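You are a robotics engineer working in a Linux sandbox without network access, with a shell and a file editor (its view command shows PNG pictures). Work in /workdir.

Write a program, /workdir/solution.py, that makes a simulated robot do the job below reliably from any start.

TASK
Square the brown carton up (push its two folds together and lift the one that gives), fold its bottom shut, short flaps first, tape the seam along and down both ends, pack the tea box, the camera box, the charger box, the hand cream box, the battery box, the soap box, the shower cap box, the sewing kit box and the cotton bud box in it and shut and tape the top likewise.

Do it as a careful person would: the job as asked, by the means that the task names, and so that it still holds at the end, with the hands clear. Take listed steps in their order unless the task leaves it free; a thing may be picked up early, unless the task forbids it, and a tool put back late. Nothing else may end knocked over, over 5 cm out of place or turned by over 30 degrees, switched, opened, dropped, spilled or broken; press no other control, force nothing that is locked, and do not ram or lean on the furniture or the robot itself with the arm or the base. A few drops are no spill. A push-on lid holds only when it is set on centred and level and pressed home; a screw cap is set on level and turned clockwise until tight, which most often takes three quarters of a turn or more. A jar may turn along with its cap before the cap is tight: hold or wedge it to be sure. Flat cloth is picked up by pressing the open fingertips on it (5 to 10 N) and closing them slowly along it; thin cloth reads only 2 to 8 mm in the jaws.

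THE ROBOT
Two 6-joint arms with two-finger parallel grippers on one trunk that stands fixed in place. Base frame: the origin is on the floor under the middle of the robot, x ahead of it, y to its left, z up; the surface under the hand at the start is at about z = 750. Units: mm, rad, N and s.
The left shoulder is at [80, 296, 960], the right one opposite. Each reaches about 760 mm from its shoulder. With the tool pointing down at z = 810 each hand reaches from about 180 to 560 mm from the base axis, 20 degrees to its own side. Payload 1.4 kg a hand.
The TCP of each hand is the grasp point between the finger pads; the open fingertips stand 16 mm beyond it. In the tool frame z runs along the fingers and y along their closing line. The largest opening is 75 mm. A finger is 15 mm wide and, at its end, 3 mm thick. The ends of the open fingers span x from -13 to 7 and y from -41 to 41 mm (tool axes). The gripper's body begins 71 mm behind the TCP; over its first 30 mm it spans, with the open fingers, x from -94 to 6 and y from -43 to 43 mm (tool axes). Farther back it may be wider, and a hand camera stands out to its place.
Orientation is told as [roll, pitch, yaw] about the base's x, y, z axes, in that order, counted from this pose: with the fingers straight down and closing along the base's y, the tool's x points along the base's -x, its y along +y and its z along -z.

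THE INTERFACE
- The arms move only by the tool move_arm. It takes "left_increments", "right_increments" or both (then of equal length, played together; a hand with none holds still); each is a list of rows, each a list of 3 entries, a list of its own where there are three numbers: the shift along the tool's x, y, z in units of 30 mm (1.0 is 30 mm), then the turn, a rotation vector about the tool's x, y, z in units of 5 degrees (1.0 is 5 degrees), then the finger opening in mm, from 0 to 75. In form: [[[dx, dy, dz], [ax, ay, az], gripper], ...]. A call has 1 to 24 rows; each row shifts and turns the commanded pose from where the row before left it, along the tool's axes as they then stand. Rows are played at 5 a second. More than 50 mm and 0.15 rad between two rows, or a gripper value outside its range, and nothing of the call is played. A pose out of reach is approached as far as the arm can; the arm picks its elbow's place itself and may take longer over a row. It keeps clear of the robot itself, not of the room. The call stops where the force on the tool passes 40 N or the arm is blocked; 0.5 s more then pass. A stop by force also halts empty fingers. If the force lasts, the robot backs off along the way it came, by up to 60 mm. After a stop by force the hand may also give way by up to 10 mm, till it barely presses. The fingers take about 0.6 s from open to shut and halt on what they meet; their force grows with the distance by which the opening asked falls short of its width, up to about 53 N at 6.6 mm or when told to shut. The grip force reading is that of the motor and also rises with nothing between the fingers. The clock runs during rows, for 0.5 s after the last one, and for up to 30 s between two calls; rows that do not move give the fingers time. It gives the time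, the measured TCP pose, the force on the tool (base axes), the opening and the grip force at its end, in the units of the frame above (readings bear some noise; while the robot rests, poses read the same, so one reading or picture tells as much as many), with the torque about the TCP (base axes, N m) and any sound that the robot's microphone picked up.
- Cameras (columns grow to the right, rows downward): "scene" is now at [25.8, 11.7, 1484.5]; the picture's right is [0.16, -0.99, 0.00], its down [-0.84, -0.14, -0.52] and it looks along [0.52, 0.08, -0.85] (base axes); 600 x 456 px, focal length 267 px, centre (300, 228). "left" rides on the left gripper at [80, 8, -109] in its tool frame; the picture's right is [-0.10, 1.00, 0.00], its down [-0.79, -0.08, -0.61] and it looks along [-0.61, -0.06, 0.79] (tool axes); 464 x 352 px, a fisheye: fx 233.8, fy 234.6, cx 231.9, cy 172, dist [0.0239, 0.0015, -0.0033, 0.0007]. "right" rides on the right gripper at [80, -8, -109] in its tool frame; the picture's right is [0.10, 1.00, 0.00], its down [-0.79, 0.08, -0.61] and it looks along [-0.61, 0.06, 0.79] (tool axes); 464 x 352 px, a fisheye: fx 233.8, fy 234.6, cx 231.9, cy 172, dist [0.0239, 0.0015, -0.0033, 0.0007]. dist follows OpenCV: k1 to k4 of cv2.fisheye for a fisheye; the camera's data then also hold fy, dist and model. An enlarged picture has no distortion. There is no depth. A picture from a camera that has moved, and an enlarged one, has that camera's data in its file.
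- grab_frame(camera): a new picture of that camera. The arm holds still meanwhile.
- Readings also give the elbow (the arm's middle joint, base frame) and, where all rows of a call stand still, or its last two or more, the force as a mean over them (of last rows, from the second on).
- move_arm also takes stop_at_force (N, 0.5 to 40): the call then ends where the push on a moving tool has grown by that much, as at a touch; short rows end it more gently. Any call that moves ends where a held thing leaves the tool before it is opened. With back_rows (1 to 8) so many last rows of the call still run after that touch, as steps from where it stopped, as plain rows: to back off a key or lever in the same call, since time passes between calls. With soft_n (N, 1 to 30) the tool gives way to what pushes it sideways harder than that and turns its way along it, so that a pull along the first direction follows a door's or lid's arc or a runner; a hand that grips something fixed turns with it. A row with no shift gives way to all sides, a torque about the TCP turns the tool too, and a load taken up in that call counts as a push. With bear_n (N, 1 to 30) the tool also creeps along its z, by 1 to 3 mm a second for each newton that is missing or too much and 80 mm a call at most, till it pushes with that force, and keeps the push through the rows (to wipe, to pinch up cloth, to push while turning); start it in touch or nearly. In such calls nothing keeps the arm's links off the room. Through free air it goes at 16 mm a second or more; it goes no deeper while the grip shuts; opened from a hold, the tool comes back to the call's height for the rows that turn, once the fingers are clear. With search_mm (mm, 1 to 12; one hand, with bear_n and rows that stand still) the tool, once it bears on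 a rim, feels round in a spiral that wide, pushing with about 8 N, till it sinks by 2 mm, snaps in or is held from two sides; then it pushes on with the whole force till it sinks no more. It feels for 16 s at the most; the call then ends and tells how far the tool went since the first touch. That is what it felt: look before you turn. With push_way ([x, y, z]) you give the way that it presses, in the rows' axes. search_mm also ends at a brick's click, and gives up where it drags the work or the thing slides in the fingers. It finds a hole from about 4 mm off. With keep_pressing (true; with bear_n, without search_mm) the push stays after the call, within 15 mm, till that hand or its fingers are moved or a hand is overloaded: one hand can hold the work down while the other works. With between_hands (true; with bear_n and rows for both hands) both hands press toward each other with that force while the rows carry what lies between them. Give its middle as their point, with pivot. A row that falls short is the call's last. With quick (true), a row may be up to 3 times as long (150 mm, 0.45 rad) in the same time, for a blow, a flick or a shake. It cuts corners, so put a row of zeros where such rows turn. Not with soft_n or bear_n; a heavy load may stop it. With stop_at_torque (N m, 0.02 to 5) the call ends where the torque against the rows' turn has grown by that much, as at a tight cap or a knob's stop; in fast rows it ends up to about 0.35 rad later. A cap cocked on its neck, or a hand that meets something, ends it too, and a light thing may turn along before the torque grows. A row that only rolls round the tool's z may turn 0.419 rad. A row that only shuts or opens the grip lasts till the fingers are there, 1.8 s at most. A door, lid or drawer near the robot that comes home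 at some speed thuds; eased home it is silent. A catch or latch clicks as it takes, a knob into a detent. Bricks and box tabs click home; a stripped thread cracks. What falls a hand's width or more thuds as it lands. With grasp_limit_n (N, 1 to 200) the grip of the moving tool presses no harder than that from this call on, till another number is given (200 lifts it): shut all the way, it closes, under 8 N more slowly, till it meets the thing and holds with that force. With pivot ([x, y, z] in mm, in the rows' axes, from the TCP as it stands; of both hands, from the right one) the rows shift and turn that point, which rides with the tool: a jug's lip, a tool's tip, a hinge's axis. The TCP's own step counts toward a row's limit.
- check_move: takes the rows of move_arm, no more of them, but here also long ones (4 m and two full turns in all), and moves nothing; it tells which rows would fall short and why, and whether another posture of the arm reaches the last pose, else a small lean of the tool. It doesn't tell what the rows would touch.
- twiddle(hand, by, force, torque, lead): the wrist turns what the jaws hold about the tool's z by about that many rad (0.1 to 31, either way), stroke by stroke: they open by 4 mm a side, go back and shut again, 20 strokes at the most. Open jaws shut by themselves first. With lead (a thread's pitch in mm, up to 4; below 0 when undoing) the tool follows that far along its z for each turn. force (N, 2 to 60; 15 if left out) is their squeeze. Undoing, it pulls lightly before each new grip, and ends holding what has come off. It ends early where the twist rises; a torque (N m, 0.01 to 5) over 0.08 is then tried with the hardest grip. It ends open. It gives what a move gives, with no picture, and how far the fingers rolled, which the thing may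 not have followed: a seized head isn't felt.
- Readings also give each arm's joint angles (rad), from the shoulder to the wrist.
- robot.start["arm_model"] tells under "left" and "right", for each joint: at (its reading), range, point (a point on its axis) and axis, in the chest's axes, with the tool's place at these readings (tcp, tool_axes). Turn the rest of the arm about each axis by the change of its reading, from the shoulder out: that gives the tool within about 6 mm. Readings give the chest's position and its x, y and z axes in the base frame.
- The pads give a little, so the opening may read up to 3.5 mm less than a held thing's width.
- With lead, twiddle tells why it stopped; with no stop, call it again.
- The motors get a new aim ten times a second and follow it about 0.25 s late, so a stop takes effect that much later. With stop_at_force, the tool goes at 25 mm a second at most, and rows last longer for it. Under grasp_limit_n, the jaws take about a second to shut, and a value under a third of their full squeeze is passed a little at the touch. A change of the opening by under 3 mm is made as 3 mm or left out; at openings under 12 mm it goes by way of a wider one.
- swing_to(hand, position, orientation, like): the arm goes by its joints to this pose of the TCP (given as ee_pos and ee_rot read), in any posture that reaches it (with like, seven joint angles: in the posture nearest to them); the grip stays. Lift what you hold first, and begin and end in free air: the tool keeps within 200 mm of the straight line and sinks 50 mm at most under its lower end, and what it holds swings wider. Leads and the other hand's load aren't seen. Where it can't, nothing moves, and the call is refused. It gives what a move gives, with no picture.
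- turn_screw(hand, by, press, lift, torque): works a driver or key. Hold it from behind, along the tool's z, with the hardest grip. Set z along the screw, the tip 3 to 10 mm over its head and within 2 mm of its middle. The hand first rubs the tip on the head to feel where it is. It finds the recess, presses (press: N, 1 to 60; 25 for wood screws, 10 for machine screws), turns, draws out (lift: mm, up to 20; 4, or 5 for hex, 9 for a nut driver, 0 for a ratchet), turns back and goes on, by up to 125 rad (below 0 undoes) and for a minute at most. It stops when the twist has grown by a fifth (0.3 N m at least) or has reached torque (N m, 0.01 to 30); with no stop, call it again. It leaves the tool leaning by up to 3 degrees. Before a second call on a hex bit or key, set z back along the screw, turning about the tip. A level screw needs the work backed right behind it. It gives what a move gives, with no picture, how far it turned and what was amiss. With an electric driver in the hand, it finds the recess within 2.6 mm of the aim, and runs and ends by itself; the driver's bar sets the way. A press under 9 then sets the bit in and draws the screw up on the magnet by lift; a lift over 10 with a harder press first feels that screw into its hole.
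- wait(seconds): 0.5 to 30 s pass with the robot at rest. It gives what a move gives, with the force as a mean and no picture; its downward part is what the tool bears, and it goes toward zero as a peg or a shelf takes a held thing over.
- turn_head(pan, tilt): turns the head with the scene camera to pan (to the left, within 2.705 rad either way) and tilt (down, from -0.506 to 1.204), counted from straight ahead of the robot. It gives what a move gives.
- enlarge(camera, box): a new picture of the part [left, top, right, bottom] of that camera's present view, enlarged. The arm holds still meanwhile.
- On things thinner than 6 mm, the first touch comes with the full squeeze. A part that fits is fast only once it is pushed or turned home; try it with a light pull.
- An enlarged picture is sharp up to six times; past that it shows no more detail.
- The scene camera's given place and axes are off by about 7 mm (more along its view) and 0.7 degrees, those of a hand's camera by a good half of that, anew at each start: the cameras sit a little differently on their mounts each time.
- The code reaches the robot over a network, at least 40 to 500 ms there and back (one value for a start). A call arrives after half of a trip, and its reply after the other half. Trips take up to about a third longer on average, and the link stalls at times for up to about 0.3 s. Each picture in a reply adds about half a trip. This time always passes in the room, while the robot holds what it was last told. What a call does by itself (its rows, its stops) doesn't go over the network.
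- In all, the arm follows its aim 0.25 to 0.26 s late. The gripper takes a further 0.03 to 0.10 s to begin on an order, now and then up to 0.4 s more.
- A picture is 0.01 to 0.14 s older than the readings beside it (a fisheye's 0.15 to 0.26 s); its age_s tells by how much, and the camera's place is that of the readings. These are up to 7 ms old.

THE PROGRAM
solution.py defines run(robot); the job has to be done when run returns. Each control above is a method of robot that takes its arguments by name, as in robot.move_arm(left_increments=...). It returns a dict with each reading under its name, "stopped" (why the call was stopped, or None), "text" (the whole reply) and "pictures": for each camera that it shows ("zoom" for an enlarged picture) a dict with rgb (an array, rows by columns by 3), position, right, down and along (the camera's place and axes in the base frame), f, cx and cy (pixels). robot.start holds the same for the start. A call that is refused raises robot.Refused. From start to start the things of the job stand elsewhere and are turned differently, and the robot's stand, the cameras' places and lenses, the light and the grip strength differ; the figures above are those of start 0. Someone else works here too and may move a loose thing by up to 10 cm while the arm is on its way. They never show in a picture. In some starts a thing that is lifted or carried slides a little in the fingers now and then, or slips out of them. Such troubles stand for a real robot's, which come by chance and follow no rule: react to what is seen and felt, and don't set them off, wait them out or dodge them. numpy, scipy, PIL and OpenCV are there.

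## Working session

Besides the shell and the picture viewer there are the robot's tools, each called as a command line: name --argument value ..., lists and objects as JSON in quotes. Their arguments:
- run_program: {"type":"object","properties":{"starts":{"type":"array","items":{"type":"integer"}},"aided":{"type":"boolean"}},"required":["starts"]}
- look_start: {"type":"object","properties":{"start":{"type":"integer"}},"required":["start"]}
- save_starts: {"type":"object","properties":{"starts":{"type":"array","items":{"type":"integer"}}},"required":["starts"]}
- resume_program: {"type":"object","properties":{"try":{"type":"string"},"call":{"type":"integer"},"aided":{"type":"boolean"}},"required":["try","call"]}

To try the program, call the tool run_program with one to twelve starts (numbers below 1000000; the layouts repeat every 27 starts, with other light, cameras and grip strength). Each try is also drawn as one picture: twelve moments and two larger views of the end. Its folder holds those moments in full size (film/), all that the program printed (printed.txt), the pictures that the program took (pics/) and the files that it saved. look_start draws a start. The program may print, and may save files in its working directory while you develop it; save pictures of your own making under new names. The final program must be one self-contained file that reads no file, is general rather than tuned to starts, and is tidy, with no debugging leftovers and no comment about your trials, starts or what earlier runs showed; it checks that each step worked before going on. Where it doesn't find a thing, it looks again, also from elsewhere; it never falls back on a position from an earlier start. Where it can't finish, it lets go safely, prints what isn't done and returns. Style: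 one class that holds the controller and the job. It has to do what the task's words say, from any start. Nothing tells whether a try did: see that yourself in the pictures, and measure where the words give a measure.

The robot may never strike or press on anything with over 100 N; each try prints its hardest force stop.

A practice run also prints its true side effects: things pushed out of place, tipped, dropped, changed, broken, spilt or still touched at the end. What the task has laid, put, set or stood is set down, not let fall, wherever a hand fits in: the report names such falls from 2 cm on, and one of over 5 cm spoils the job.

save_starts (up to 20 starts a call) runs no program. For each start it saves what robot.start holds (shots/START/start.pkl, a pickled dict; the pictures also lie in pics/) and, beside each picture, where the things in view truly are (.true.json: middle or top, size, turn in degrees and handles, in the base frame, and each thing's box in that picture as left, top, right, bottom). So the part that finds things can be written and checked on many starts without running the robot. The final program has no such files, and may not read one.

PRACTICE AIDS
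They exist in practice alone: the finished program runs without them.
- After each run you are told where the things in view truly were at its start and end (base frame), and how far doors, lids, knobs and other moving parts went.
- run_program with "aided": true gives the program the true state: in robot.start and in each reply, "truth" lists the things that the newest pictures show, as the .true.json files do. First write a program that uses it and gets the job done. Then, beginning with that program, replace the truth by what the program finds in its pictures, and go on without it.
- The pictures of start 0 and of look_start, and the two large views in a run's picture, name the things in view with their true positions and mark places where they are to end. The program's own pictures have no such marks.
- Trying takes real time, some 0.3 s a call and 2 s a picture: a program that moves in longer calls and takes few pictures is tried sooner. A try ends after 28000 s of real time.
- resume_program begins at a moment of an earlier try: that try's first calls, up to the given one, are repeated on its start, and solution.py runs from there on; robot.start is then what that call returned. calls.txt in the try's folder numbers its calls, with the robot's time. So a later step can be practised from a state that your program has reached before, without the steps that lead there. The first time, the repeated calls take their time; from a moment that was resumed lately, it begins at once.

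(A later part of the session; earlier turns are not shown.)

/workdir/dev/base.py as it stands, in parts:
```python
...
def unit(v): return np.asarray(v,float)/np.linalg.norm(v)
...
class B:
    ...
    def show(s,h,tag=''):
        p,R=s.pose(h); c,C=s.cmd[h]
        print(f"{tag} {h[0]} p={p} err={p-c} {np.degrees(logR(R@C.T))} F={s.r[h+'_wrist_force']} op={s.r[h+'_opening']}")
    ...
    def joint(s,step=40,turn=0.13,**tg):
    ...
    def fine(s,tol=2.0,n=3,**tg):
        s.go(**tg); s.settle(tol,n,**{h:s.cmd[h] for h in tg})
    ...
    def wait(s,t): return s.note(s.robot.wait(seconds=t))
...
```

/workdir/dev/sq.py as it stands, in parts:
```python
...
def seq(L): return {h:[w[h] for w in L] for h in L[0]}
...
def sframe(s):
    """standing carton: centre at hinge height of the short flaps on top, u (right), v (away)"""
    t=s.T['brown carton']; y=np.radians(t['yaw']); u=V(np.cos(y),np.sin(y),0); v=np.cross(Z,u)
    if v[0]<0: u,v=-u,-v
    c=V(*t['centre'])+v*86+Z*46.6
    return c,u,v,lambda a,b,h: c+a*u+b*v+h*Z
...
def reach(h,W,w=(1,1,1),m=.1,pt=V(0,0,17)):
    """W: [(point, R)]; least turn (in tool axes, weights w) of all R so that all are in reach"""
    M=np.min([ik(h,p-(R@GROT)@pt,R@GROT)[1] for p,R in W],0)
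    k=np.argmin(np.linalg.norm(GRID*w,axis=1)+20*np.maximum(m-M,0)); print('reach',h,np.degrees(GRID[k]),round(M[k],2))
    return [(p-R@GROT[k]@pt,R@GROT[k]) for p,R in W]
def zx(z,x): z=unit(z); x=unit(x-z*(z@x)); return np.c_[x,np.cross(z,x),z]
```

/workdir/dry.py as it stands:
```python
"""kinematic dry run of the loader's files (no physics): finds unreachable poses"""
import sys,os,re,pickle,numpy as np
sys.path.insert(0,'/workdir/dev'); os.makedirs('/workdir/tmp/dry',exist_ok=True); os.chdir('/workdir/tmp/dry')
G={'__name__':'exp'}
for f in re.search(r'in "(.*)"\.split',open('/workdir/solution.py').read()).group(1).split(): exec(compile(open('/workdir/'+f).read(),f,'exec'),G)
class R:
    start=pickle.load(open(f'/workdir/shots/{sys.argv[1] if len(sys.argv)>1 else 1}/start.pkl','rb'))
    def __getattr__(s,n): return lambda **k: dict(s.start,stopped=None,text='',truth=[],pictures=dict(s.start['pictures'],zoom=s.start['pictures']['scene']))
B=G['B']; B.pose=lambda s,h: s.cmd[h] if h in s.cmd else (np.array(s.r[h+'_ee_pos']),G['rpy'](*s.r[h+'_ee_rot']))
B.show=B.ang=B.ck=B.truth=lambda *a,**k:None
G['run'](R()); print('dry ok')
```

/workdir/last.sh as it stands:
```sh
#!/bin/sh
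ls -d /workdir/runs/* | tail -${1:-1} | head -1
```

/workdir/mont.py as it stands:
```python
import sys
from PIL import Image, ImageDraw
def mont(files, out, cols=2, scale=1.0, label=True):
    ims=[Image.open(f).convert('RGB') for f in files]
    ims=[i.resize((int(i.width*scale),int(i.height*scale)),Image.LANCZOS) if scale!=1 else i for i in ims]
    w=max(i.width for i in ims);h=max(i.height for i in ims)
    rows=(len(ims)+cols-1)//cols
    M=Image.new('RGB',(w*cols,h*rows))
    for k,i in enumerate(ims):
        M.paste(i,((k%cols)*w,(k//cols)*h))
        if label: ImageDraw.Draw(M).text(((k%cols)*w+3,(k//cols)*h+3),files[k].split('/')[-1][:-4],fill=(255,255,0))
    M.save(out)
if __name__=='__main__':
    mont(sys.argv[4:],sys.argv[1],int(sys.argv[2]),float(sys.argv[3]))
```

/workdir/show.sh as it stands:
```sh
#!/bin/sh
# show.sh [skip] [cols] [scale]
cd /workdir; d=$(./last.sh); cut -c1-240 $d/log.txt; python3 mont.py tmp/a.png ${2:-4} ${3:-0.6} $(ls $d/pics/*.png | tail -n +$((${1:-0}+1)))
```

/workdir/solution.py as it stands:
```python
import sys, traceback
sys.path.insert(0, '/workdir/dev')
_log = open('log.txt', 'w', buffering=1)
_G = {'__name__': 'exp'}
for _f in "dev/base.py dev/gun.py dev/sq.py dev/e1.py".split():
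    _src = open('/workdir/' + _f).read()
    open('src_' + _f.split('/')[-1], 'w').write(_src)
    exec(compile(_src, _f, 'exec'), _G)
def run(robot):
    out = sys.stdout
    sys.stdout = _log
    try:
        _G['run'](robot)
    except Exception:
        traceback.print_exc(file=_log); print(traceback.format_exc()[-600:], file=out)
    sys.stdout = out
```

resume_program --try "runs/035_start1" --call 63 --aided true

```text
start 1: the program ran to its end; ended at 119 s after 28 calls; force stops 0; side effects: none; picture: runs/036_start1/film.png
truly, at the start (base frame, mm): brown carton middle [470.0, -60.0, 752.0], turned -90.0 degrees; tea box middle [409.0, 318.0, 773.0], turned -147.0 degrees; brown carton inside top [425.0, -60.0, 838.0], turned -90.0 degrees; camera box middle [517.0, 304.0, 772.0], turned 94.0 degrees; charger box middle [616.0, 211.0, 767.0], turned -134.0 degrees; hand cream box middle [540.0, 130.0, 768.0], turned -87.0 degrees; battery box middle [711.0, -104.0, 764.0], turned -3.0 degrees; soap box middle [449.0, 214.0, 762.0], turned 11.0 degrees; shower cap box middle [713.0, 95.0, 762.0], turned -14.0 degrees; sewing kit box middle [340.0, 221.0, 760.0], turned 140.0 degrees; cotton bud box middle [660.0, -239.0, 761.0], turned 65.0 degrees; blue tape gun middle [488.0, -461.0, 779.0], turned 2.0 degrees; brown carton back bottom flap middle [376.0, -230.0, 762.0], turned to 0.0 degrees (shut 90.0, open 0.0); brown carton left bottom flap middle [380.0, -25.0, 759.0], turned to 0.0 degrees (shut 90.0, open 0.0); brown carton left wall middle [470.0, -25.0, 759.0], turned to 2.0 degrees (shut 90.0, open 0.0); brown carton front bottom flap middle [376.0, -60.0, 752.0], turned to 0.0 degrees (shut 90.0, open 0.0)
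truly, at the end (base frame, mm): brown carton middle [245.0, -12.0, 886.0], turned -63.0 degrees; tea box middle [409.0, 318.0, 773.0], turned -147.0 degrees; brown carton inside top [323.0, 27.0, 931.0], turned -63.0 degrees; camera box middle [517.0, 304.0, 772.0], turned 94.0 degrees; charger box middle [616.0, 211.0, 767.0], turned -134.0 degrees; hand cream box middle [540.0, 130.0, 768.0], turned -87.0 degrees; battery box middle [711.0, -104.0, 764.0], turned -3.0 degrees; soap box middle [449.0, 214.0, 762.0], turned 11.0 degrees; shower cap box middle [713.0, 95.0, 762.0], turned -14.0 degrees; sewing kit box middle [340.0, 221.0, 760.0], turned 140.0 degrees; cotton bud box middle [660.0, -239.0, 761.0], turned 65.0 degrees; brown carton front bottom flap middle [244.0, -13.0, 980.0], turned to -1.5 degrees (shut 90.0, open 0.0); brown carton right bottom flap middle [381.0, -88.0, 976.0], turned to 1.4 degrees (shut 90.0, open 0.0); brown carton left bottom flap middle [280.0, 104.0, 968.0], turned to 36.4 degrees (shut 90.0, open 0.0); brown carton back bottom flap middle [406.0, 51.0, 980.0], turned to 1.4 degrees (shut 90.0, open 0.0); brown carton right wall middle [381.0, -89.0, 886.0], turned to 84.3 degrees (shut 90.0, open 0.0)
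truly, parts that move: brown carton back bottom flap turns from 90 (shut) to 0 (open) degrees: 0 at the start, 0 to 3.7 on the way, 1.4 at the end; brown carton left bottom flap turns from 90 (shut) to 0 (open) degrees: 0 at the start, 0 to 66.7 on the way, 36.4 at the end; brown carton left wall turns from 90 (shut) to 0 (open) degrees: 2 at the start, 2 to 79.6 on the way, 79.6 at the end; brown carton front bottom flap turns from 90 (shut) to 0 (open) degrees: 0 at the start, -2.9 to 0.2 on the way, -1.5 at the end; brown carton right bottom flap turns from 90 (shut) to 0 (open) degrees: 0.1 at the start, -1.2 to 2.6 on the way, 1.4 at the end; brown carton right wall turns from 90 (shut) to 0 (open) degrees: 86.1 at the start, 78.2 to 90.5 on the way, 84.3 at the end; brown carton back wall turns from 90 (shut) to 0 (open) degrees: 93.9 at the start, 89.5 to 103 on the way, 100.4 at the end; brown carton left top flap turns from 90 (shut) to 0 (open) degrees: -0 at the start, -0 to -0 on the way, -0 at the end
```

```bash
cd /workdir; sed -i 's/cut -c1-240 $d\/log.txt/grep -v ^reach $d\/log.txt | cut -c1-240/' show.sh; ./show.sh 1 3 0.6
```

```text
 l p=[ 312.1  -19.8 1025.9] err=[  7.4 -19.4  46.1] [-9.1 -5.9 -0.1] F=[-1.3, 0.2, 16.0] op=0.0
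    {'Bbf': 1.4, 'Bw': 100.4, 'fbf': -1.9, 'lbf': 62.9, 'lw': 79.6, 'rbf': 1.4, 'rw': 86.6} [[265.0, -107.0, 910.0], -72.0, 89]
--ck 75  t 107.7
 l p=[307.5  -9.9 996.6] err=[ 2.8 -9.5 16.8] [-3.3 -2.4  0.2] F=[-0.5, -1.3, 6.1] op=0.0
 r p=[ 372.8 -188.3 1008.4] err=[ 3.1 -1.2  1.8] [ 0.2  0.1 -0.3] F=[3.7, -2.7, 1.2] op=0.0
    {'Bbf': 1.4, 'fbf': -1.8, 'lbf': 65.5, 'rbf': 1.4, 'rw': 86.8} [[275.0, -106.0, 911.0], -63.0, 89]
 l p=[304.8  -4.1 995.7] err=[ 0.1 -3.7 15.9] [-2.  -1.6  0.3] F=[-1.7, 0.6, 5.6] op=0.0
 r p=[ 379.9 -173.2 1012.8] err=[11.  -6.4 11.2] [ 0.2 -3.8 -1.2] F=[2.5, -3.4, 4.6] op=0.0
    {'Bbf': 1.4, 'fbf': -1.8, 'lbf': 66.7, 'rbf': 1.4, 'rw': 86.9} [[278.0, -102.0, 914.0], -59.0, 89]
 l p=[302.   -0.3 987.8] err=[-2.7  0.1  8. ] [-0.2 -0.3  0.3] F=[-0.2, -0.9, 3.6] op=0.0
 r p=[ 375.4 -147.5  993.9] err=[ 3.2 -2.   7.3] [-0.3 -1.4  0.1] F=[-2.7, -1.2, 1.5] op=0.0
    {'Bbf': 1.4, 'fbf': -1.5, 'lbf': 36.5, 'rbf': 1.4, 'rw': 84.4} [[254.0, -51.0, 886.0], -63.0, 90]
 l p=[302.2  -0.7 986.3] err=[-2.5 -0.3  6.5] [-0.1 -0.3  0.3] F=[-0.6, 0.4, 1.3] op=0.0
 r p=[ 385.5 -127.2  967.8] err=[-2.8 -1.   6.3] [0.4 0.4 0. ] F=[-3.8, -2.1, -0.9] op=0.0
    {'Bbf': 1.4, 'fbf': -1.5, 'lbf': 36.5, 'rbf': 2.0, 'rw': 84.4} [[244.0, -35.0, 883.0], -63.0, 87]
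 l p=[302.2  -0.7 986.3] err=[-2.5 -0.3  6.5] [-0.1 -0.3  0.3] F=[-1.2, 0.1, 1.1] op=0.0
 r p=[ 402.5 -124.8  961.1] err=[-5.8 -0.6 12.1] [6.2 0.8 0.1] F=[-3.7, -2.8, -0.9] op=0.0
    {'Bbf': 1.4, 'fbf': -1.5, 'lbf': 36.5, 'rbf': 2.5, 'rw': 84.4} [[245.0, -12.0, 886.0], -63.0, 90]
 l p=[302.2  -0.7 986.3] err=[-2.5 -0.3  6.5] [-0.1 -0.3  0.3] F=[-0.4, -0.5, 2.0] op=0.0
 r p=[ 402.5 -124.7  961.1] err=[-15.7  -2.1  31.5] [20.8  4.2  0.2] F=[-4.4, -3.2, -1.1] op=0.0
    {'Bbf': 1.4, 'fbf': -1.5, 'lbf': 36.4, 'rbf': 2.6, 'rw': 84.3} [[245.0, -12.0, 886.0], -63.0, 90]
 l p=[302.2  -0.7 986.3] err=[-2.5 -0.3  6.5] [-0.1 -0.3  0.3] F=[-1.8, 0.8, 2.0] op=0.0
 r p=[ 402.5 -124.7  961.1] err=[-16.8   2.8  66.5] [20.8  4.2  0.2] F=[-3.8, -3.6, -0.5] op=0.0
    {'Bbf': 1.4, 'fbf': -1.5, 'lbf': 36.4, 'rbf': 2.6, 'rw': 84.3} [[245.0, -12.0, 886.0], -63.0, 90]
--ck 89  t 116.0
    {'Bbf': 1.4, 'fbf': -1.5, 'lbf': 36.4, 'rbf': 1.4, 'rw': 84.3} [[245.0, -12.0, 886.0], -63.0, 90]
--ck 91  t 118.8
```

View /workdir/tmp/a.png

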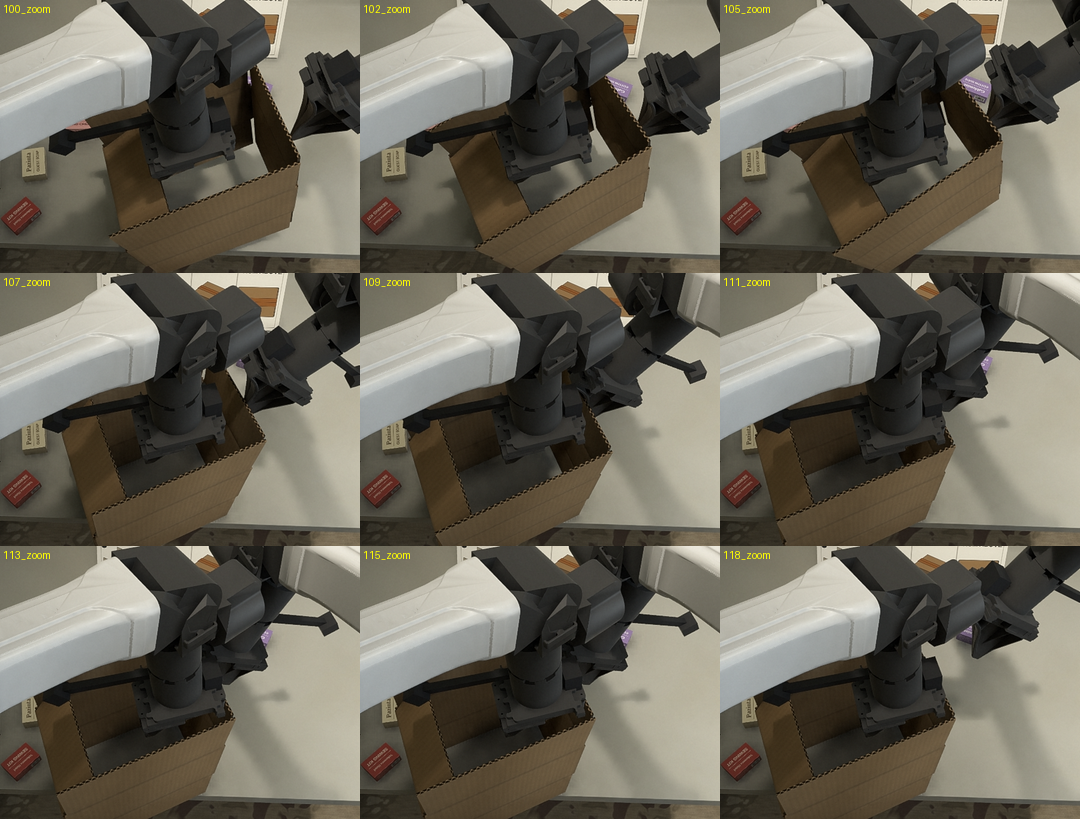

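```bash
cd /workdir
cat > dev/e1.py <<'E'
def run(robot):
    s=B(robot,(35,63)); H=('left','right')
    s.T['brown carton']=dict(centre=[321,-66,886],yaw=-77,tilt=90)
    c,u,v,P=sframe(s); rad=np.radians
    s.go(left=(s.cmd['left'][0]+V(0,60,60),))
    for h,sg,m in (('right',1,V(434,-182,932)),('left',-1,None)):
        if m is None: m=V(*s.T['brown carton left wall']['centre'][:2],932) if 'brown carton left wall' in s.T else V(381,55,932)
        n=V(0,-sg,0)
        def S(a,z,l): return reach(h,[(m-n*a+Z*z,zx(-n*np.sin(rad(l))-Z*np.cos(rad(l)),n))],(1,1.5,2),.04)[0]+(0,)
        s.joint(**{h:S(-90,120,30)}); s.fine(**{h:S(-35,75,0)}); s.ck()
        for w in ((-15,60,-10),(10,48,-10),(32,28,-10),(45,0,0),(42,-25,0),(42,-50,0)):
            s.go(step=10,**{h:S(*w)}); s.show(h); s.zo(c,130); s.ang()
        s.go(step=10,**{h:[S(42,10,0),S(20,90,20),S(-120,130,40)]}); s.zo(c,130); print({k:t['centre'] for k,t in s.T.items() if 'wall' in k}); T=dict(s.T); s.ang(); s.T=T; s.ck()
E
python3 dry.py 2>&1 | tr '\n' ' '
```

```text
reach right [12.  0.  0.] 0.06 reach right [6. 0. 0.] 0.06 reach right [ 6. -6.  0.] 0.08 reach right [6. 0. 0.] 0.04 reach right [6. 0. 0.] 0.09 reach right [0. 0. 0.] 0.14 reach right [0. 0. 0.] 0.25 reach right [0. 0. 0.] 0.34 reach right [0. 0. 0.] 0.1 reach right [6. 0. 0.] 0.12 reach right [18.  0.  0.] 0.1 {} reach left [-6.  0.  0.] 0.17 reach left [-6. -6.  0.] 0.09 reach left [-12.  -6.   0.] 0.11 reach left [-12.  -6.   0.] 0.1 reach left [-12.  -6.   0.] 0.13 reach left [-6.  0.  0.] 0.16 reach left [0. 0. 0.] 0.12 reach left [0. 0. 0.] 0.23 reach left [-6.  0.  0.] 0.12 reach left [0. 0. 0.] 0.04 reach left [-6.  0.  0.] 0.13 {} dry ok 
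```

resume_program --try "runs/035_start1" --call 63 --aided true

```text
start 1: the program ran to its end; ended at 136 s after 37 calls; force stops 0; side effects: none; picture: runs/037_start1/film.png
truly, at the start (base frame, mm): brown carton middle [470.0, -60.0, 752.0], turned -90.0 degrees; tea box middle [409.0, 318.0, 773.0], turned -147.0 degrees; brown carton inside top [425.0, -60.0, 838.0], turned -90.0 degrees; camera box middle [517.0, 304.0, 772.0], turned 94.0 degrees; charger box middle [616.0, 211.0, 767.0], turned -134.0 degrees; hand cream box middle [540.0, 130.0, 768.0], turned -87.0 degrees; battery box middle [711.0, -104.0, 764.0], turned -3.0 degrees; soap box middle [449.0, 214.0, 762.0], turned 11.0 degrees; shower cap box middle [713.0, 95.0, 762.0], turned -14.0 degrees; sewing kit box middle [340.0, 221.0, 760.0], turned 140.0 degrees; cotton bud box middle [660.0, -239.0, 761.0], turned 65.0 degrees; blue tape gun middle [488.0, -461.0, 779.0], turned 2.0 degrees; brown carton back bottom flap middle [376.0, -230.0, 762.0], turned to 0.0 degrees (shut 90.0, open 0.0); brown carton left bottom flap middle [380.0, -25.0, 759.0], turned to 0.0 degrees (shut 90.0, open 0.0); brown carton left wall middle [470.0, -25.0, 759.0], turned to 2.0 degrees (shut 90.0, open 0.0); brown carton front bottom flap middle [376.0, -60.0, 752.0], turned to 0.0 degrees (shut 90.0, open 0.0)
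truly, at the end (base frame, mm): brown carton middle [342.0, -93.0, 886.0], turned -75.0 degrees; tea box middle [409.0, 318.0, 773.0], turned -147.0 degrees; brown carton inside top [425.0, -70.0, 931.0], turned -75.0 degrees; camera box middle [517.0, 304.0, 772.0], turned 94.0 degrees; charger box middle [616.0, 211.0, 767.0], turned -134.0 degrees; hand cream box middle [540.0, 130.0, 768.0], turned -87.0 degrees; battery box middle [711.0, -104.0, 764.0], turned -3.0 degrees; soap box middle [449.0, 214.0, 762.0], turned 11.0 degrees; shower cap box middle [713.0, 95.0, 762.0], turned -14.0 degrees; sewing kit box middle [340.0, 221.0, 760.0], turned 140.0 degrees; cotton bud box middle [660.0, -239.0, 761.0], turned 65.0 degrees; brown carton right bottom flap middle [456.0, -178.0, 973.0], turned to 24.3 degrees (shut 90.0, open 0.0); brown carton right wall middle [459.0, -196.0, 886.0], turned to 84.2 degrees (shut 90.0, open 0.0); brown carton left bottom flap middle [398.0, 24.0, 973.0], turned to 21.8 degrees (shut 90.0, open 0.0); brown carton front bottom flap middle [340.0, -93.0, 980.0], turned to -1.5 degrees (shut 90.0, open 0.0); brown carton back bottom flap middle [514.0, -64.0, 980.0], turned to -1.4 degrees (shut 90.0, open 0.0)
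truly, parts that move: brown carton back bottom flap turns from 90 (shut) to 0 (open) degrees: 0 at the start, -13.1 to 1.5 on the way, -1.4 at the end; brown carton left bottom flap turns from 90 (shut) to 0 (open) degrees: 0 at the start, 0 to 43.4 on the way, 21.8 at the end; brown carton left wall turns from 90 (shut) to 0 (open) degrees: 2 at the start, 2 to 84.4 on the way, 84.2 at the end; brown carton front bottom flap turns from 90 (shut) to 0 (open) degrees: 0 at the start, -2.6 to 0.2 on the way, -1.5 at the end; brown carton left top flap turns from 90 (shut) to 0 (open) degrees: -0 at the start, -0 to -0 on the way, -0 at the end; brown carton right bottom flap turns from 90 (shut) to 0 (open) degrees: 1.5 at the start, 1.5 to 49 on the way, 24.3 at the end; brown carton back wall turns from 90 (shut) to 0 (open) degrees: 101.8 at the start, 96.2 to 108 on the way, 96.2 at the end; brown carton right wall turns from 90 (shut) to 0 (open) degrees: 78.2 at the start, 72 to 84.8 on the way, 84.2 at the end
```

```bash
cd /workdir; ./show.sh 1 5 0.4
```

```text
--ck 68  t 100.5
 r p=[ 430.4 -199.1 1017.5] err=[-1.8 -3.3  8.6] [ 0.4 -0.2  0.2] F=[-0.2, -1.7, 2.5] op=0.0
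    {'Bbf': 1.5, 'Bw': 101.9, 'fbf': 0.2, 'lbf': 0.0, 'ltf': -0.0, 'lw': 78.2, 'rbf': 2.2, 'rw': 78.1} [[321.0, -65.0, 886.0], -77.0, 90]
 r p=[ 430.8 -180.3 1018.2] err=[ -1.4 -11.2  21.5] [-1.1 -1.6 -0.1] F=[-7.7, -6.9, 0.9] op=0.0
    {'Bbf': -0.1, 'Bw': 108.0, 'fbf': 0.2, 'rbf': 7.3, 'rw': 72.0} [[322.0, -47.0, 886.0], -77.0, 90]
 r p=[ 431.6 -166.7 1015.4] err=[ -0.6 -19.6  38.7] [-2.5 -3.5  0. ] F=[-1.7, -3.8, 9.8] op=0.0
    {'Bbf': -3.0, 'Bw': 108.0, 'fbf': 0.2, 'rbf': 16.1, 'rw': 72.0} [[322.0, -47.0, 886.0], -77.0, 90]
 r p=[ 437.6 -139.1  991.7] err=[ 3.6 -2.1 42.7] [ 0.3 -5.6  0.1] F=[-5.2, -3.4, 3.7] op=0.0
    {'Bbf': -9.0, 'Bw': 103.1, 'fbf': 0.2, 'rbf': 41.1, 'rw': 76.9} [[327.0, -49.0, 886.0], -78.0, 90]
 r p=[ 434.4 -142.2  953.2] err=[ 0.4 -2.2 29.2] [-0.4 -2.4 -0.3] F=[2.5, 2.3, 11.5] op=0.0
    {'Bbf': -2.7, 'fbf': 0.2, 'rbf': 48.4, 'rtf': -0.4, 'rw': 84.8} [[332.0, -33.0, 886.0], -79.0, 90]
 r p=[ 435.8 -143.8  950.1] err=[ 1.8 -3.8 51.1] [ 0.1 -4.4 -0.4] F=[1.1, 1.2, 18.7] op=0.0
    {'Bbf': -2.8, 'fbf': 0.2, 'rbf': 49.0, 'rtf': -0.4, 'rw': 84.8} [[333.0, -33.0, 886.0], -79.0, 90]
{'brown carton left wall': [393.0, 116.0, 886.0], 'brown carton right wall': [439.0, -124.0, 886.0]}
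    {'lbf': 0.0, 'ltf': -0.0, 'lw': 83.7, 'rbf': 24.4, 'rw': 83.7} [[329.0, -11.0, 886.0], -79.0, 90]
--ck 83  t 115.4
--ck 85  t 120.3
 l p=[ 391.2  135.8 1017.2] err=[-0.   6.   8.3] [ 0.2 -0.8 -0. ] F=[-2.7, 5.3, 1.5] op=0.0
    {'Bbf': -1.5, 'Bw': 96.6, 'fbf': 0.2, 'lbf': 5.9, 'ltf': -0.0, 'lw': 83.4, 'rbf': 24.4, 'rw': 83.7} [[329.0, -12.0, 886.0], -79.0, 90]
 l p=[ 392.4  115.7 1013.5] err=[ 1.2 10.9 16.6] [ 0.8 -1.8  0.2] F=[-2.7, 4.3, 3.6] op=0.0
    {'Bbf': -1.5, 'Bw': 96.6, 'fbf': 0.0, 'lbf': 19.5, 'lw': 83.4} [[329.0, -12.0, 886.0], -79.0, 90]
 l p=[395.   87.5 992.2] err=[ 3.8  4.7 15.3] [ 0.3 -2.2 -0.3] F=[1.4, 0.2, 4.1] op=0.0
    {'Bbf': -1.5, 'Bw': 96.2, 'fbf': -2.6, 'lbf': 41.1, 'lw': 83.8} [[328.0, -19.0, 886.0], -78.0, 90]
 l p=[392.2  72.1 961.2] err=[-0.8  1.1 12.2] [-0.1 -1.3  0.1] F=[-5.1, 4.8, 2.1] op=0.0
    {'Bbf': -1.5, 'fbf': -2.5, 'lbf': 39.7, 'ltf': -0.0, 'lw': 83.7} [[335.0, -69.0, 886.0], -75.0, 90]
 l p=[394.2  72.1 952. ] err=[ 1.2 -1.9 28. ] [-1.  -2.6  0.4] F=[1.6, -2.5, 12.5] op=0.0
    {'Bbf': -1.5, 'fbf': -2.3, 'lbf': 41.7, 'ltf': -0.0, 'lw': 84.2} [[336.0, -75.0, 886.0], -75.0, 90]
 l p=[395.9  73.9 947. ] err=[ 2.9 -0.1 48. ] [-1.6 -3.9  0.4] F=[-0.8, -0.1, 20.3] op=0.0
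    {'Bbf': -1.4, 'fbf': -2.4, 'lbf': 43.4, 'ltf': -0.0, 'lw': 84.4} [[338.0, -75.0, 886.0], -75.0, 90]
{'brown carton right wall': [459.0, -196.0, 886.0], 'brown carton left wall': [395.0, 39.0, 886.0]}
    {'Bbf': -1.4, 'fbf': -1.5, 'lbf': 21.8, 'lw': 84.2, 'rbf': 24.3, 'rw': 84.2} [[342.0, -93.0, 886.0], -75.0, 90]
--ck 100  t 135.6
```

View /workdir/tmp/a.png

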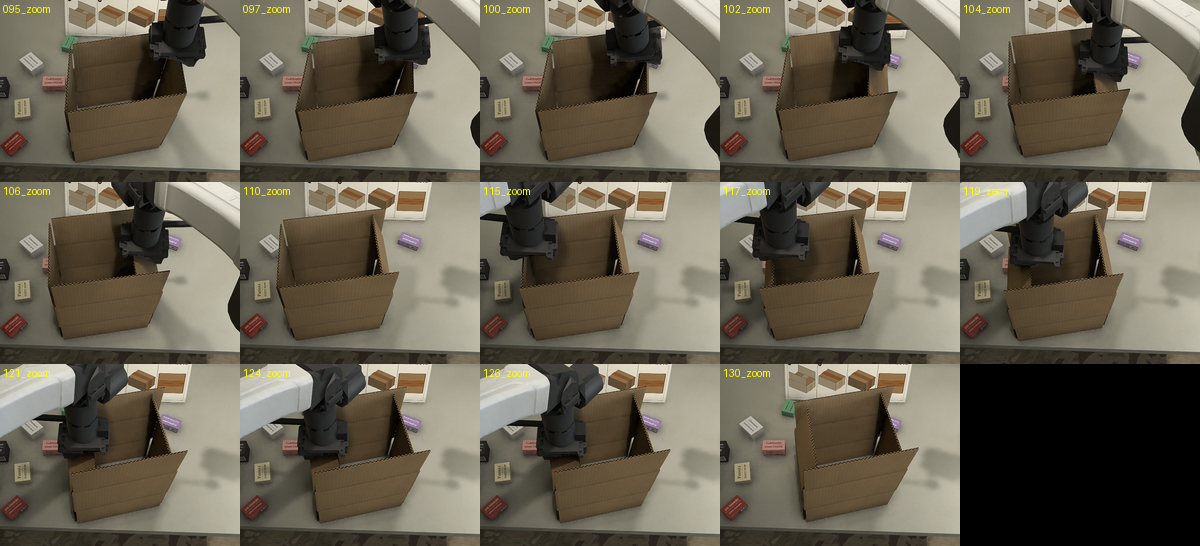

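```bash
cd /workdir
cat >> dev/sq.py <<'E'
def zs(s,c,w=130):
    s.zo(c,w); T=dict(s.T); s.ang(); s.T=T
    for t in s.T.values(): t.pop('now',0)
E
cat > dev/e1.py <<'E'
def run(robot):
    s=B(robot,(37,100)); H=('left','right'); rad=np.radians
    M={'left':V(395,39,932),'right':V(459,-196,932)}; c=(M['left']+M['right'])/2; u=unit(M['right']-M['left'])
    def S(h,a,z,l=45):
        n=u if h=='right' else -u
        return reach(h,[(M[h]-n*a+Z*z,zx(-n*np.sin(rad(l))-Z*np.cos(rad(l)),n))],(1,1,1),.04)[0]+(0,)
    two=lambda *a:{h:S(h,*a) for h in H}
    s.joint(**two(-80,110)); s.fine(**two(-8,55)); s.ck()
    for w in ((45,45),(62,15),(64,-12),(58,-38),(48,-65,42)):
        s.go(step=10,**two(*w)); s.show('left'); s.show('right'); zs(s,c)
    s.ck()
    s.go(step=15,**seq([two(50,10),two(10,70),two(-100,120)])); zs(s,c); s.ck()
E
python3 dry.py 2>&1 | tr '\n' ' ' | sed 's/reach //g'
```

```text
left [0. 0. 0.] 0.52 right [24.  0.  0.] 0.06 left [0. 0. 0.] 0.85 right [12.  0.  0.] 0.13 left [0. 0. 0.] 0.92 right [6. 0. 0.] 0.13 left [0. 0. 0.] 1.04 right [0. 0. 0.] 0.09 left [0. 0. 0.] 1.07 right [0. 0. 0.] 0.2 left [0. 0. 0.] 1.06 right [0. 0. 0.] 0.28 left [0. 0. 0.] 1.09 right [0. 0. 0.] 0.34 left [0. 0. 0.] 1.05 right [0. 0. 0.] 0.08 left [0. 0. 0.] 0.81 right [12.  0.  0.] 0.13 left [0. 0. 0.] 0.44 right [24. 12.  0.] 0.06 dry ok 
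```

resume_program --try "runs/037_start1" --call 100 --aided true

```text
start 1: the program ran to its end; ended at 152 s after 16 calls; force stops 0; side effects: none; picture: runs/038_start1/film.png
truly, at the start (base frame, mm): brown carton middle [470.0, -60.0, 752.0], turned -90.0 degrees; tea box middle [409.0, 318.0, 773.0], turned -147.0 degrees; brown carton inside top [425.0, -60.0, 838.0], turned -90.0 degrees; camera box middle [517.0, 304.0, 772.0], turned 94.0 degrees; charger box middle [616.0, 211.0, 767.0], turned -134.0 degrees; hand cream box middle [540.0, 130.0, 768.0], turned -87.0 degrees; battery box middle [711.0, -104.0, 764.0], turned -3.0 degrees; soap box middle [449.0, 214.0, 762.0], turned 11.0 degrees; shower cap box middle [713.0, 95.0, 762.0], turned -14.0 degrees; sewing kit box middle [340.0, 221.0, 760.0], turned 140.0 degrees; cotton bud box middle [660.0, -239.0, 761.0], turned 65.0 degrees; blue tape gun middle [488.0, -461.0, 779.0], turned 2.0 degrees; brown carton back bottom flap middle [376.0, -230.0, 762.0], turned to 0.0 degrees (shut 90.0, open 0.0); brown carton left bottom flap middle [380.0, -25.0, 759.0], turned to 0.0 degrees (shut 90.0, open 0.0); brown carton left wall middle [470.0, -25.0, 759.0], turned to 2.0 degrees (shut 90.0, open 0.0); brown carton front bottom flap middle [376.0, -60.0, 752.0], turned to 0.0 degrees (shut 90.0, open 0.0)
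truly, at the end (base frame, mm): brown carton middle [347.0, -101.0, 886.0], turned -75.0 degrees; tea box middle [409.0, 318.0, 773.0], turned -147.0 degrees; brown carton inside top [431.0, -80.0, 931.0], turned -75.0 degrees; camera box middle [517.0, 304.0, 772.0], turned 94.0 degrees; charger box middle [616.0, 211.0, 767.0], turned -134.0 degrees; hand cream box middle [540.0, 130.0, 768.0], turned -87.0 degrees; battery box middle [711.0, -104.0, 764.0], turned -3.0 degrees; soap box middle [449.0, 214.0, 762.0], turned 11.0 degrees; shower cap box middle [713.0, 95.0, 762.0], turned -14.0 degrees; sewing kit box middle [340.0, 221.0, 760.0], turned 140.0 degrees; cotton bud box middle [660.0, -239.0, 761.0], turned 65.0 degrees; brown carton right bottom flap middle [453.0, -161.0, 948.0], turned to 70.5 degrees (shut 90.0, open 0.0); brown carton left bottom flap middle [409.0, -3.0, 951.0], turned to 65.9 degrees (shut 90.0, open 0.0); brown carton right wall middle [462.0, -201.0, 886.0], turned to 87.7 degrees (shut 90.0, open 0.0); brown carton left wall middle [401.0, 35.0, 886.0], turned to 87.7 degrees (shut 90.0, open 0.0); brown carton front bottom flap middle [346.0, -102.0, 980.0], turned to -1.5 degrees (shut 90.0, open 0.0)
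truly, parts that move: brown carton back bottom flap turns from 90 (shut) to 0 (open) degrees: 0 at the start, -13.1 to 1.5 on the way, -1.4 at the end; brown carton left bottom flap turns from 90 (shut) to 0 (open) degrees: 0 at the start, 0 to 125.4 on the way, 65.9 at the end; brown carton left wall turns from 90 (shut) to 0 (open) degrees: 2 at the start, 2 to 87.7 on the way, 87.7 at the end; brown carton front bottom flap turns from 90 (shut) to 0 (open) degrees: 0 at the start, -2.6 to 0.2 on the way, -1.5 at the end; brown carton left top flap turns from 90 (shut) to 0 (open) degrees: -0 at the start, -0 to -0 on the way, -0 at the end; brown carton right bottom flap turns from 90 (shut) to 0 (open) degrees: 1.5 at the start, 1.5 to 135.9 on the way, 70.5 at the end; brown carton back wall turns from 90 (shut) to 0 (open) degrees: 101.8 at the start, 96.2 to 108 on the way, 96.2 at the end; brown carton right wall turns from 90 (shut) to 0 (open) degrees: 78.2 at the start, 72 to 87.7 on the way, 87.7 at the end
```

```bash
cd /workdir; ./show.sh 1 3 0.5
```

```text
--ck 104  t 140.3
 l p=[399.3  18.5 981.9] err=[-4.4 11.3 -7.1] [2.1 1.8 0.8] F=[-4.3, 4.7, -0.5] op=0.0
 r p=[ 452.4 -175.9  991.8] err=[  3.8 -11.3   2.8] [-1.2 -1.  -1.1] F=[-1.5, -3.5, -0.9] op=0.0
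    {'Bbf': -1.4, 'fbf': -1.5, 'lbf': 39.2, 'lw': 84.7, 'rbf': 38.8, 'rw': 84.7} [[344.0, -97.0, 886.0], -75.0, 90]
 l p=[405.9   4.  966.3] err=[-2.2 13.2  7.3] [1.6 1.2 1.3] F=[-4.1, 6.3, 4.7] op=0.0
 r p=[ 451.8 -163.1  975.8] err=[  5.9 -15.3  16.8] [-1.3 -2.5 -1.6] F=[-4.7, -5.4, 2.5] op=0.0
    {'fbf': -2.0, 'lbf': 62.0, 'lw': 86.5, 'rbf': 61.5, 'rw': 86.5} [[347.0, -100.0, 886.0], -75.0, 90]
 l p=[417.2 -10.6 946.9] err=[ 8.5  0.6 14.9] [-0.7 -1.9  0.7] F=[-0.2, 3.4, 4.7] op=0.0
 r p=[ 450.6 -155.7  951.9] err=[ 5.3 -9.9 19.9] [-1.  -2.5 -0.8] F=[0.6, -3.1, 5.4] op=0.0
    {'fbf': -1.5, 'lbf': 86.7, 'lw': 87.7, 'rbf': 92.8, 'rw': 87.7} [[348.0, -100.0, 886.0], -75.0, 90]
 l p=[420.6 -15.9 928.6] err=[ 13.5 -10.5  22.6] [-2.8 -3.6  0. ] F=[0.8, 0.1, 4.3] op=0.0
 r p=[ 446.9 -144.2  926.3] err=[-0.   7.4 20.3] [ 2.3 -0.9  0. ] F=[2.0, 0.6, 4.8] op=0.0
    {'fbf': -1.5, 'lbf': 101.8, 'lw': 87.7, 'rbf': 114.5, 'rw': 87.7} [[348.0, -100.0, 886.0], -75.0, 90]
 l p=[416.7 -10.6 901.1] err=[ 12.1 -14.3  21.5] [-3.8 -3.  -0.5] F=[-1.0, -0.3, 2.8] op=0.0
 r p=[ 447.6 -149.8  895.9] err=[-1.8 10.9 16.3] [ 3.1 -0.5  0.2] F=[4.4, -0.3, 2.8] op=0.0
    {'lbf': 125.4, 'lw': 87.7, 'rbf': 135.9, 'rtf': -0.4, 'rw': 87.7} [[347.0, -101.0, 886.0], -75.0, 90]
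--ck 114  t 147.5
    {'fbf': -1.5, 'lbf': 65.9, 'lw': 87.7, 'rbf': 70.5, 'rw': 87.7} [[347.0, -101.0, 886.0], -75.0, 90]
--ck 116  t 152.1
```

View /workdir/tmp/a.png

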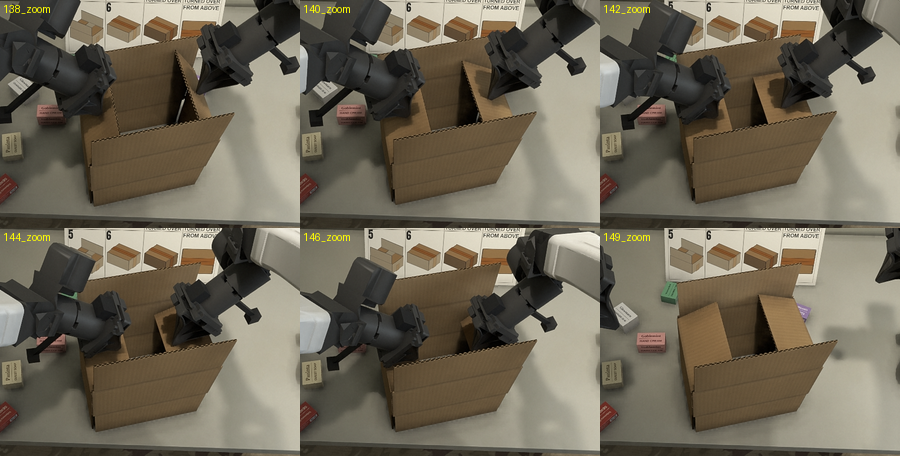

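```bash
cd /workdir
cat > dev/e1.py <<'E'
def run(robot):
    s=B(robot,(38,116)); H=('left','right'); rad=np.radians
    c,u,v,P=sframe(s); print(c,u)
    def L(a,b,z,o=0,l=50): return reach('left',[(P(a,b,z+5),zx(u*np.sin(rad(l))-Z*np.cos(rad(l)),-u))],(1,1,1),.04)[0]+(o,)
    def R(a,b,z): return reach('right',[(P(a,b,z+5),zx(-.55*u+.55*v-.7*Z,u-v))],(1,1,.5),.04)[0]+(0,)
    s.joint(left=L(-60,120,125),right=R(0,-130,125)); s.fine(left=L(-20,112,62),right=R(-20,-112,62)); s.ck()
    for a,b,z in ((0,75,62),(0,40,45),(10,28,15),(45,28,-22)):
        s.go(step=10,left=L(-20-a,b,z),right=R(-20+2*a,-b,z)); s.show('left'); s.show('right'); zs(s,c)
    s.ck()
    s.go(step=10,left=[L(-65,28,5),L(-65,0,5,60),L(-65,0,-35,60)]); s.show('left'); zs(s,c)
    s.go(right=[R(80,-30,60),R(160,-80,120)]); s.show('left'); zs(s,c); s.ck()
E
python3 dry.py 2>&1 | tr '\n' ' ' | sed 's/reach //g'
```

```text
[430.1 -78.7 932.6] [ 0.3 -1.   0. ] left [ 0. -6.  0.] 0.18 right [0. 0. 0.] 0.68 left [0. 0. 0.] 0.19 right [0. 0. 0.] 0.9 left [0. 0. 0.] 0.44 right [0. 0. 0.] 1.0 left [0. 0. 0.] 0.76 right [0. 0. 0.] 1.06 left [0. 0. 0.] 1.0 right [0. 0. 0.] 1.0 left [0. 0. 0.] 0.96 right [0. 0. 0.] 0.92 left [0. 0. 0.] 0.96 left [0. 0. 0.] 0.99 left [0. 0. 0.] 0.99 right [0. 0. 0.] 0.85 right [0. 0. 0.] 0.35 dry ok 
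```

resume_program --try "runs/038_start1" --call 116 --aided true

```text
start 1: the program ran to its end; ended at 169 s after 16 calls; force stops 0; side effects: post carton back bottom is still touched; picture: runs/039_start1/film.png
truly, at the start (base frame, mm): brown carton middle [470.0, -60.0, 752.0], turned -90.0 degrees; tea box middle [409.0, 318.0, 773.0], turned -147.0 degrees; brown carton inside top [425.0, -60.0, 838.0], turned -90.0 degrees; camera box middle [517.0, 304.0, 772.0], turned 94.0 degrees; charger box middle [616.0, 211.0, 767.0], turned -134.0 degrees; hand cream box middle [540.0, 130.0, 768.0], turned -87.0 degrees; battery box middle [711.0, -104.0, 764.0], turned -3.0 degrees; soap box middle [449.0, 214.0, 762.0], turned 11.0 degrees; shower cap box middle [713.0, 95.0, 762.0], turned -14.0 degrees; sewing kit box middle [340.0, 221.0, 760.0], turned 140.0 degrees; cotton bud box middle [660.0, -239.0, 761.0], turned 65.0 degrees; blue tape gun middle [488.0, -461.0, 779.0], turned 2.0 degrees; brown carton back bottom flap middle [376.0, -230.0, 762.0], turned to 0.0 degrees (shut 90.0, open 0.0); brown carton left bottom flap middle [380.0, -25.0, 759.0], turned to 0.0 degrees (shut 90.0, open 0.0); brown carton left wall middle [470.0, -25.0, 759.0], turned to 2.0 degrees (shut 90.0, open 0.0); brown carton front bottom flap middle [376.0, -60.0, 752.0], turned to 0.0 degrees (shut 90.0, open 0.0)
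truly, at the end (base frame, mm): brown carton middle [410.0, -218.0, 886.0], turned -11.0 degrees; tea box middle [409.0, 318.0, 773.0], turned -147.0 degrees; brown carton inside top [427.0, -133.0, 931.0], turned -11.0 degrees; camera box middle [517.0, 304.0, 772.0], turned 94.0 degrees; charger box middle [616.0, 211.0, 767.0], turned -134.0 degrees; hand cream box middle [540.0, 130.0, 768.0], turned -87.0 degrees; battery box middle [711.0, -104.0, 764.0], turned -3.0 degrees; soap box middle [449.0, 214.0, 762.0], turned 11.0 degrees; shower cap box middle [713.0, 95.0, 762.0], turned -14.0 degrees; sewing kit box middle [340.0, 221.0, 760.0], turned 140.0 degrees; cotton bud box middle [660.0, -239.0, 761.0], turned 65.0 degrees; brown carton back wall middle [448.0, -48.0, 886.0], turned to 91.9 degrees (shut 90.0, open 0.0); brown carton back bottom flap middle [448.0, -50.0, 980.0], turned to 1.6 degrees (shut 90.0, open 0.0); brown carton front bottom flap middle [410.0, -217.0, 980.0], turned to 1.3 degrees (shut 90.0, open 0.0); brown carton left bottom flap middle [348.0, -119.0, 951.0], turned to 65.9 degrees (shut 90.0, open 0.0); brown carton back top flap middle [448.0, -47.0, 793.0], turned to -1.6 degrees (shut 90.0, open 0.0)
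truly, parts that move: brown carton back bottom flap turns from 90 (shut) to 0 (open) degrees: 0 at the start, -1.5 to 6.5 on the way, 1.6 at the end; brown carton left bottom flap turns from 90 (shut) to 0 (open) degrees: 0 at the start, 0 to 125.4 on the way, 65.9 at the end; brown carton left wall turns from 90 (shut) to 0 (open) degrees: 2 at the start, 2 to 87.7 on the way, 87.7 at the end; brown carton front bottom flap turns from 90 (shut) to 0 (open) degrees: 0 at the start, -2 to 5.6 on the way, 1.3 at the end; brown carton right bottom flap turns from 90 (shut) to 0 (open) degrees: 24.3 at the start, 24.3 to 135.9 on the way, 70.5 at the end; brown carton right wall turns from 90 (shut) to 0 (open) degrees: 84.2 at the start, 84.2 to 87.7 on the way, 87.7 at the end; brown carton right top flap turns from 90 (shut) to 0 (open) degrees: -0.4 at the start, -0.4 to -0.4 on the way, -0.4 at the end; brown carton back wall turns from 90 (shut) to 0 (open) degrees: 92.3 at the start, 90.2 to 92.3 on the way, 91.9 at the end
```

```bash
cd /workdir; ./show.sh 1 3 0.5
```

```text
[430.1 -78.7 932.6] [ 0.3 -1.   0. ]
--ck 120  t 157.0
 l p=[ 511.4  -19.9 1005.3] err=[17.4  7.5 -5.2] [ 0.7 -1.7  1.6] F=[6.8, -1.3, 3.0] op=0.0
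 r p=[ 331.   -92.  1007.1] err=[-15.1  -2.2  -3.9] [-0.8  3.4  0. ] F=[-6.3, -2.0, -2.3] op=0.0
    {'Bbf': 6.2, 'Bw': 90.3, 'fbf': 5.0, 'lbf': 65.9, 'rbf': 70.6} [[342.0, -105.0, 886.0], -75.0, 90]
 l p=[ 518.8  -16.2 1014.9] err=[58.6 20.3 21.4] [ -0.1 -11.6   5.7] F=[13.7, 0.6, 4.3] op=0.0
 r p=[ 347.6  -81.4 1005.1] err=[-32.3  -0.7  11.1] [1.  5.2 1.8] F=[-13.3, -6.3, 6.5] op=0.0
    {'Bbf': 6.3, 'Bw': 90.3, 'fbf': 5.4, 'lbf': 66.0, 'rbf': 70.5} [[357.0, -93.0, 886.0], -75.0, 90]
 l p=[ 526.   -14.4 1012.7] err=[80.  15.5 49.2] [ -2.4 -17.9   7.4] F=[17.4, 1.2, 5.5] op=0.0
 r p=[ 356.9  -79.2 1000.4] err=[-39.8  17.7  36.4] [5.9 4.8 5.7] F=[-13.5, -5.9, 16.1] op=0.0
    {'Bbf': 6.3, 'Bw': 90.2, 'fbf': 5.6, 'lbf': 66.1, 'rbf': 70.4} [[364.0, -91.0, 886.0], -75.0, 90]
 l p=[ 515.4    6.2 1008.6] err=[78.5  2.3 82.1] [ -4.8 -21.6   6.3] F=[7.6, 2.2, 9.5] op=0.0
 r p=[ 398.8 -152.2  947.1] err=[-16.   12.3  20.1] [3.7 2.1 2.6] F=[-7.0, -1.6, 8.0] op=0.0
    {'Bbf': 6.4, 'Bw': 90.3, 'fbf': 5.1, 'lbf': 66.4, 'rbf': 70.4} [[397.0, -126.0, 886.0], -51.0, 90]
--ck 128  t 163.7
 l p=[ 509.8   28.2 1018.4] err=[ 99.9  31.6 104.9] [ -4.2 -24.6  12.6] F=[5.6, 13.7, 17.0] op=58.5
    {'Bbf': 6.5, 'Bw': 90.3, 'fbf': 3.1, 'lbf': 66.5, 'rbf': 70.5} [[391.0, -133.0, 886.0], -41.0, 90]
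 l p=[419.7  -3.2 921.9] err=[9.8 0.2 8.4] [-0.2 -2.7  0.7] F=[1.0, -0.2, 1.5] op=59.9
    {'Bbf': 1.6, 'Btf': -1.6, 'Bw': 91.9, 'fbf': 1.3, 'lbf': 65.9} [[410.0, -218.0, 886.0], -11.0, 90]
--ck 132  t 168.5
```

View /workdir/tmp/a.png

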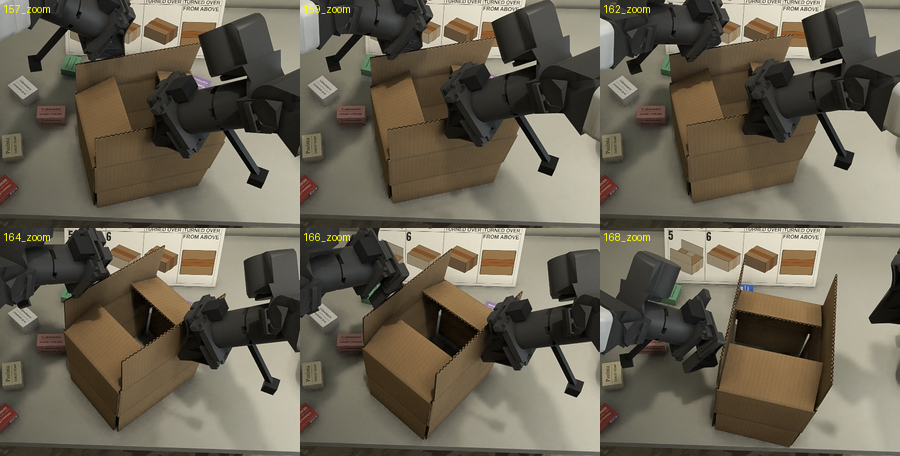

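```bash
cd /workdir
cat > dev/e1.py <<'E'
def run(robot):
    s=B(robot,(38,114)); H=('left','right'); rad=np.radians
    M={'left':V(395,39,932),'right':V(459,-196,932)}; c=(M['left']+M['right'])/2; u=unit(M['right']-M['left'])
    def S(h,a,z,l=45):
        n=u if h=='right' else -u
        return reach(h,[(M[h]-n*a+Z*z,zx(-n*np.sin(rad(l))-Z*np.cos(rad(l)),n))],(1,1,1),.04)[0]+(0,)
    two=lambda *a:{h:S(h,*a) for h in H}
    for n in (0,1,4):
        s.go(step=15,**seq([two(58,-38),two(48,-78,40)])) if n else s.go(**two(48,-78,40)); zs(s,c)
        for _ in range(n): s.wait(30)
        s.go(step=15,**seq([two(50,10),two(45,45)])); zs(s,c); s.wait(10); zs(s,c); s.ck()
        if n<4: s.go(**two(60,10))
E
python3 dry.py 2>&1 | tail -1
```

```text
dry ok
```

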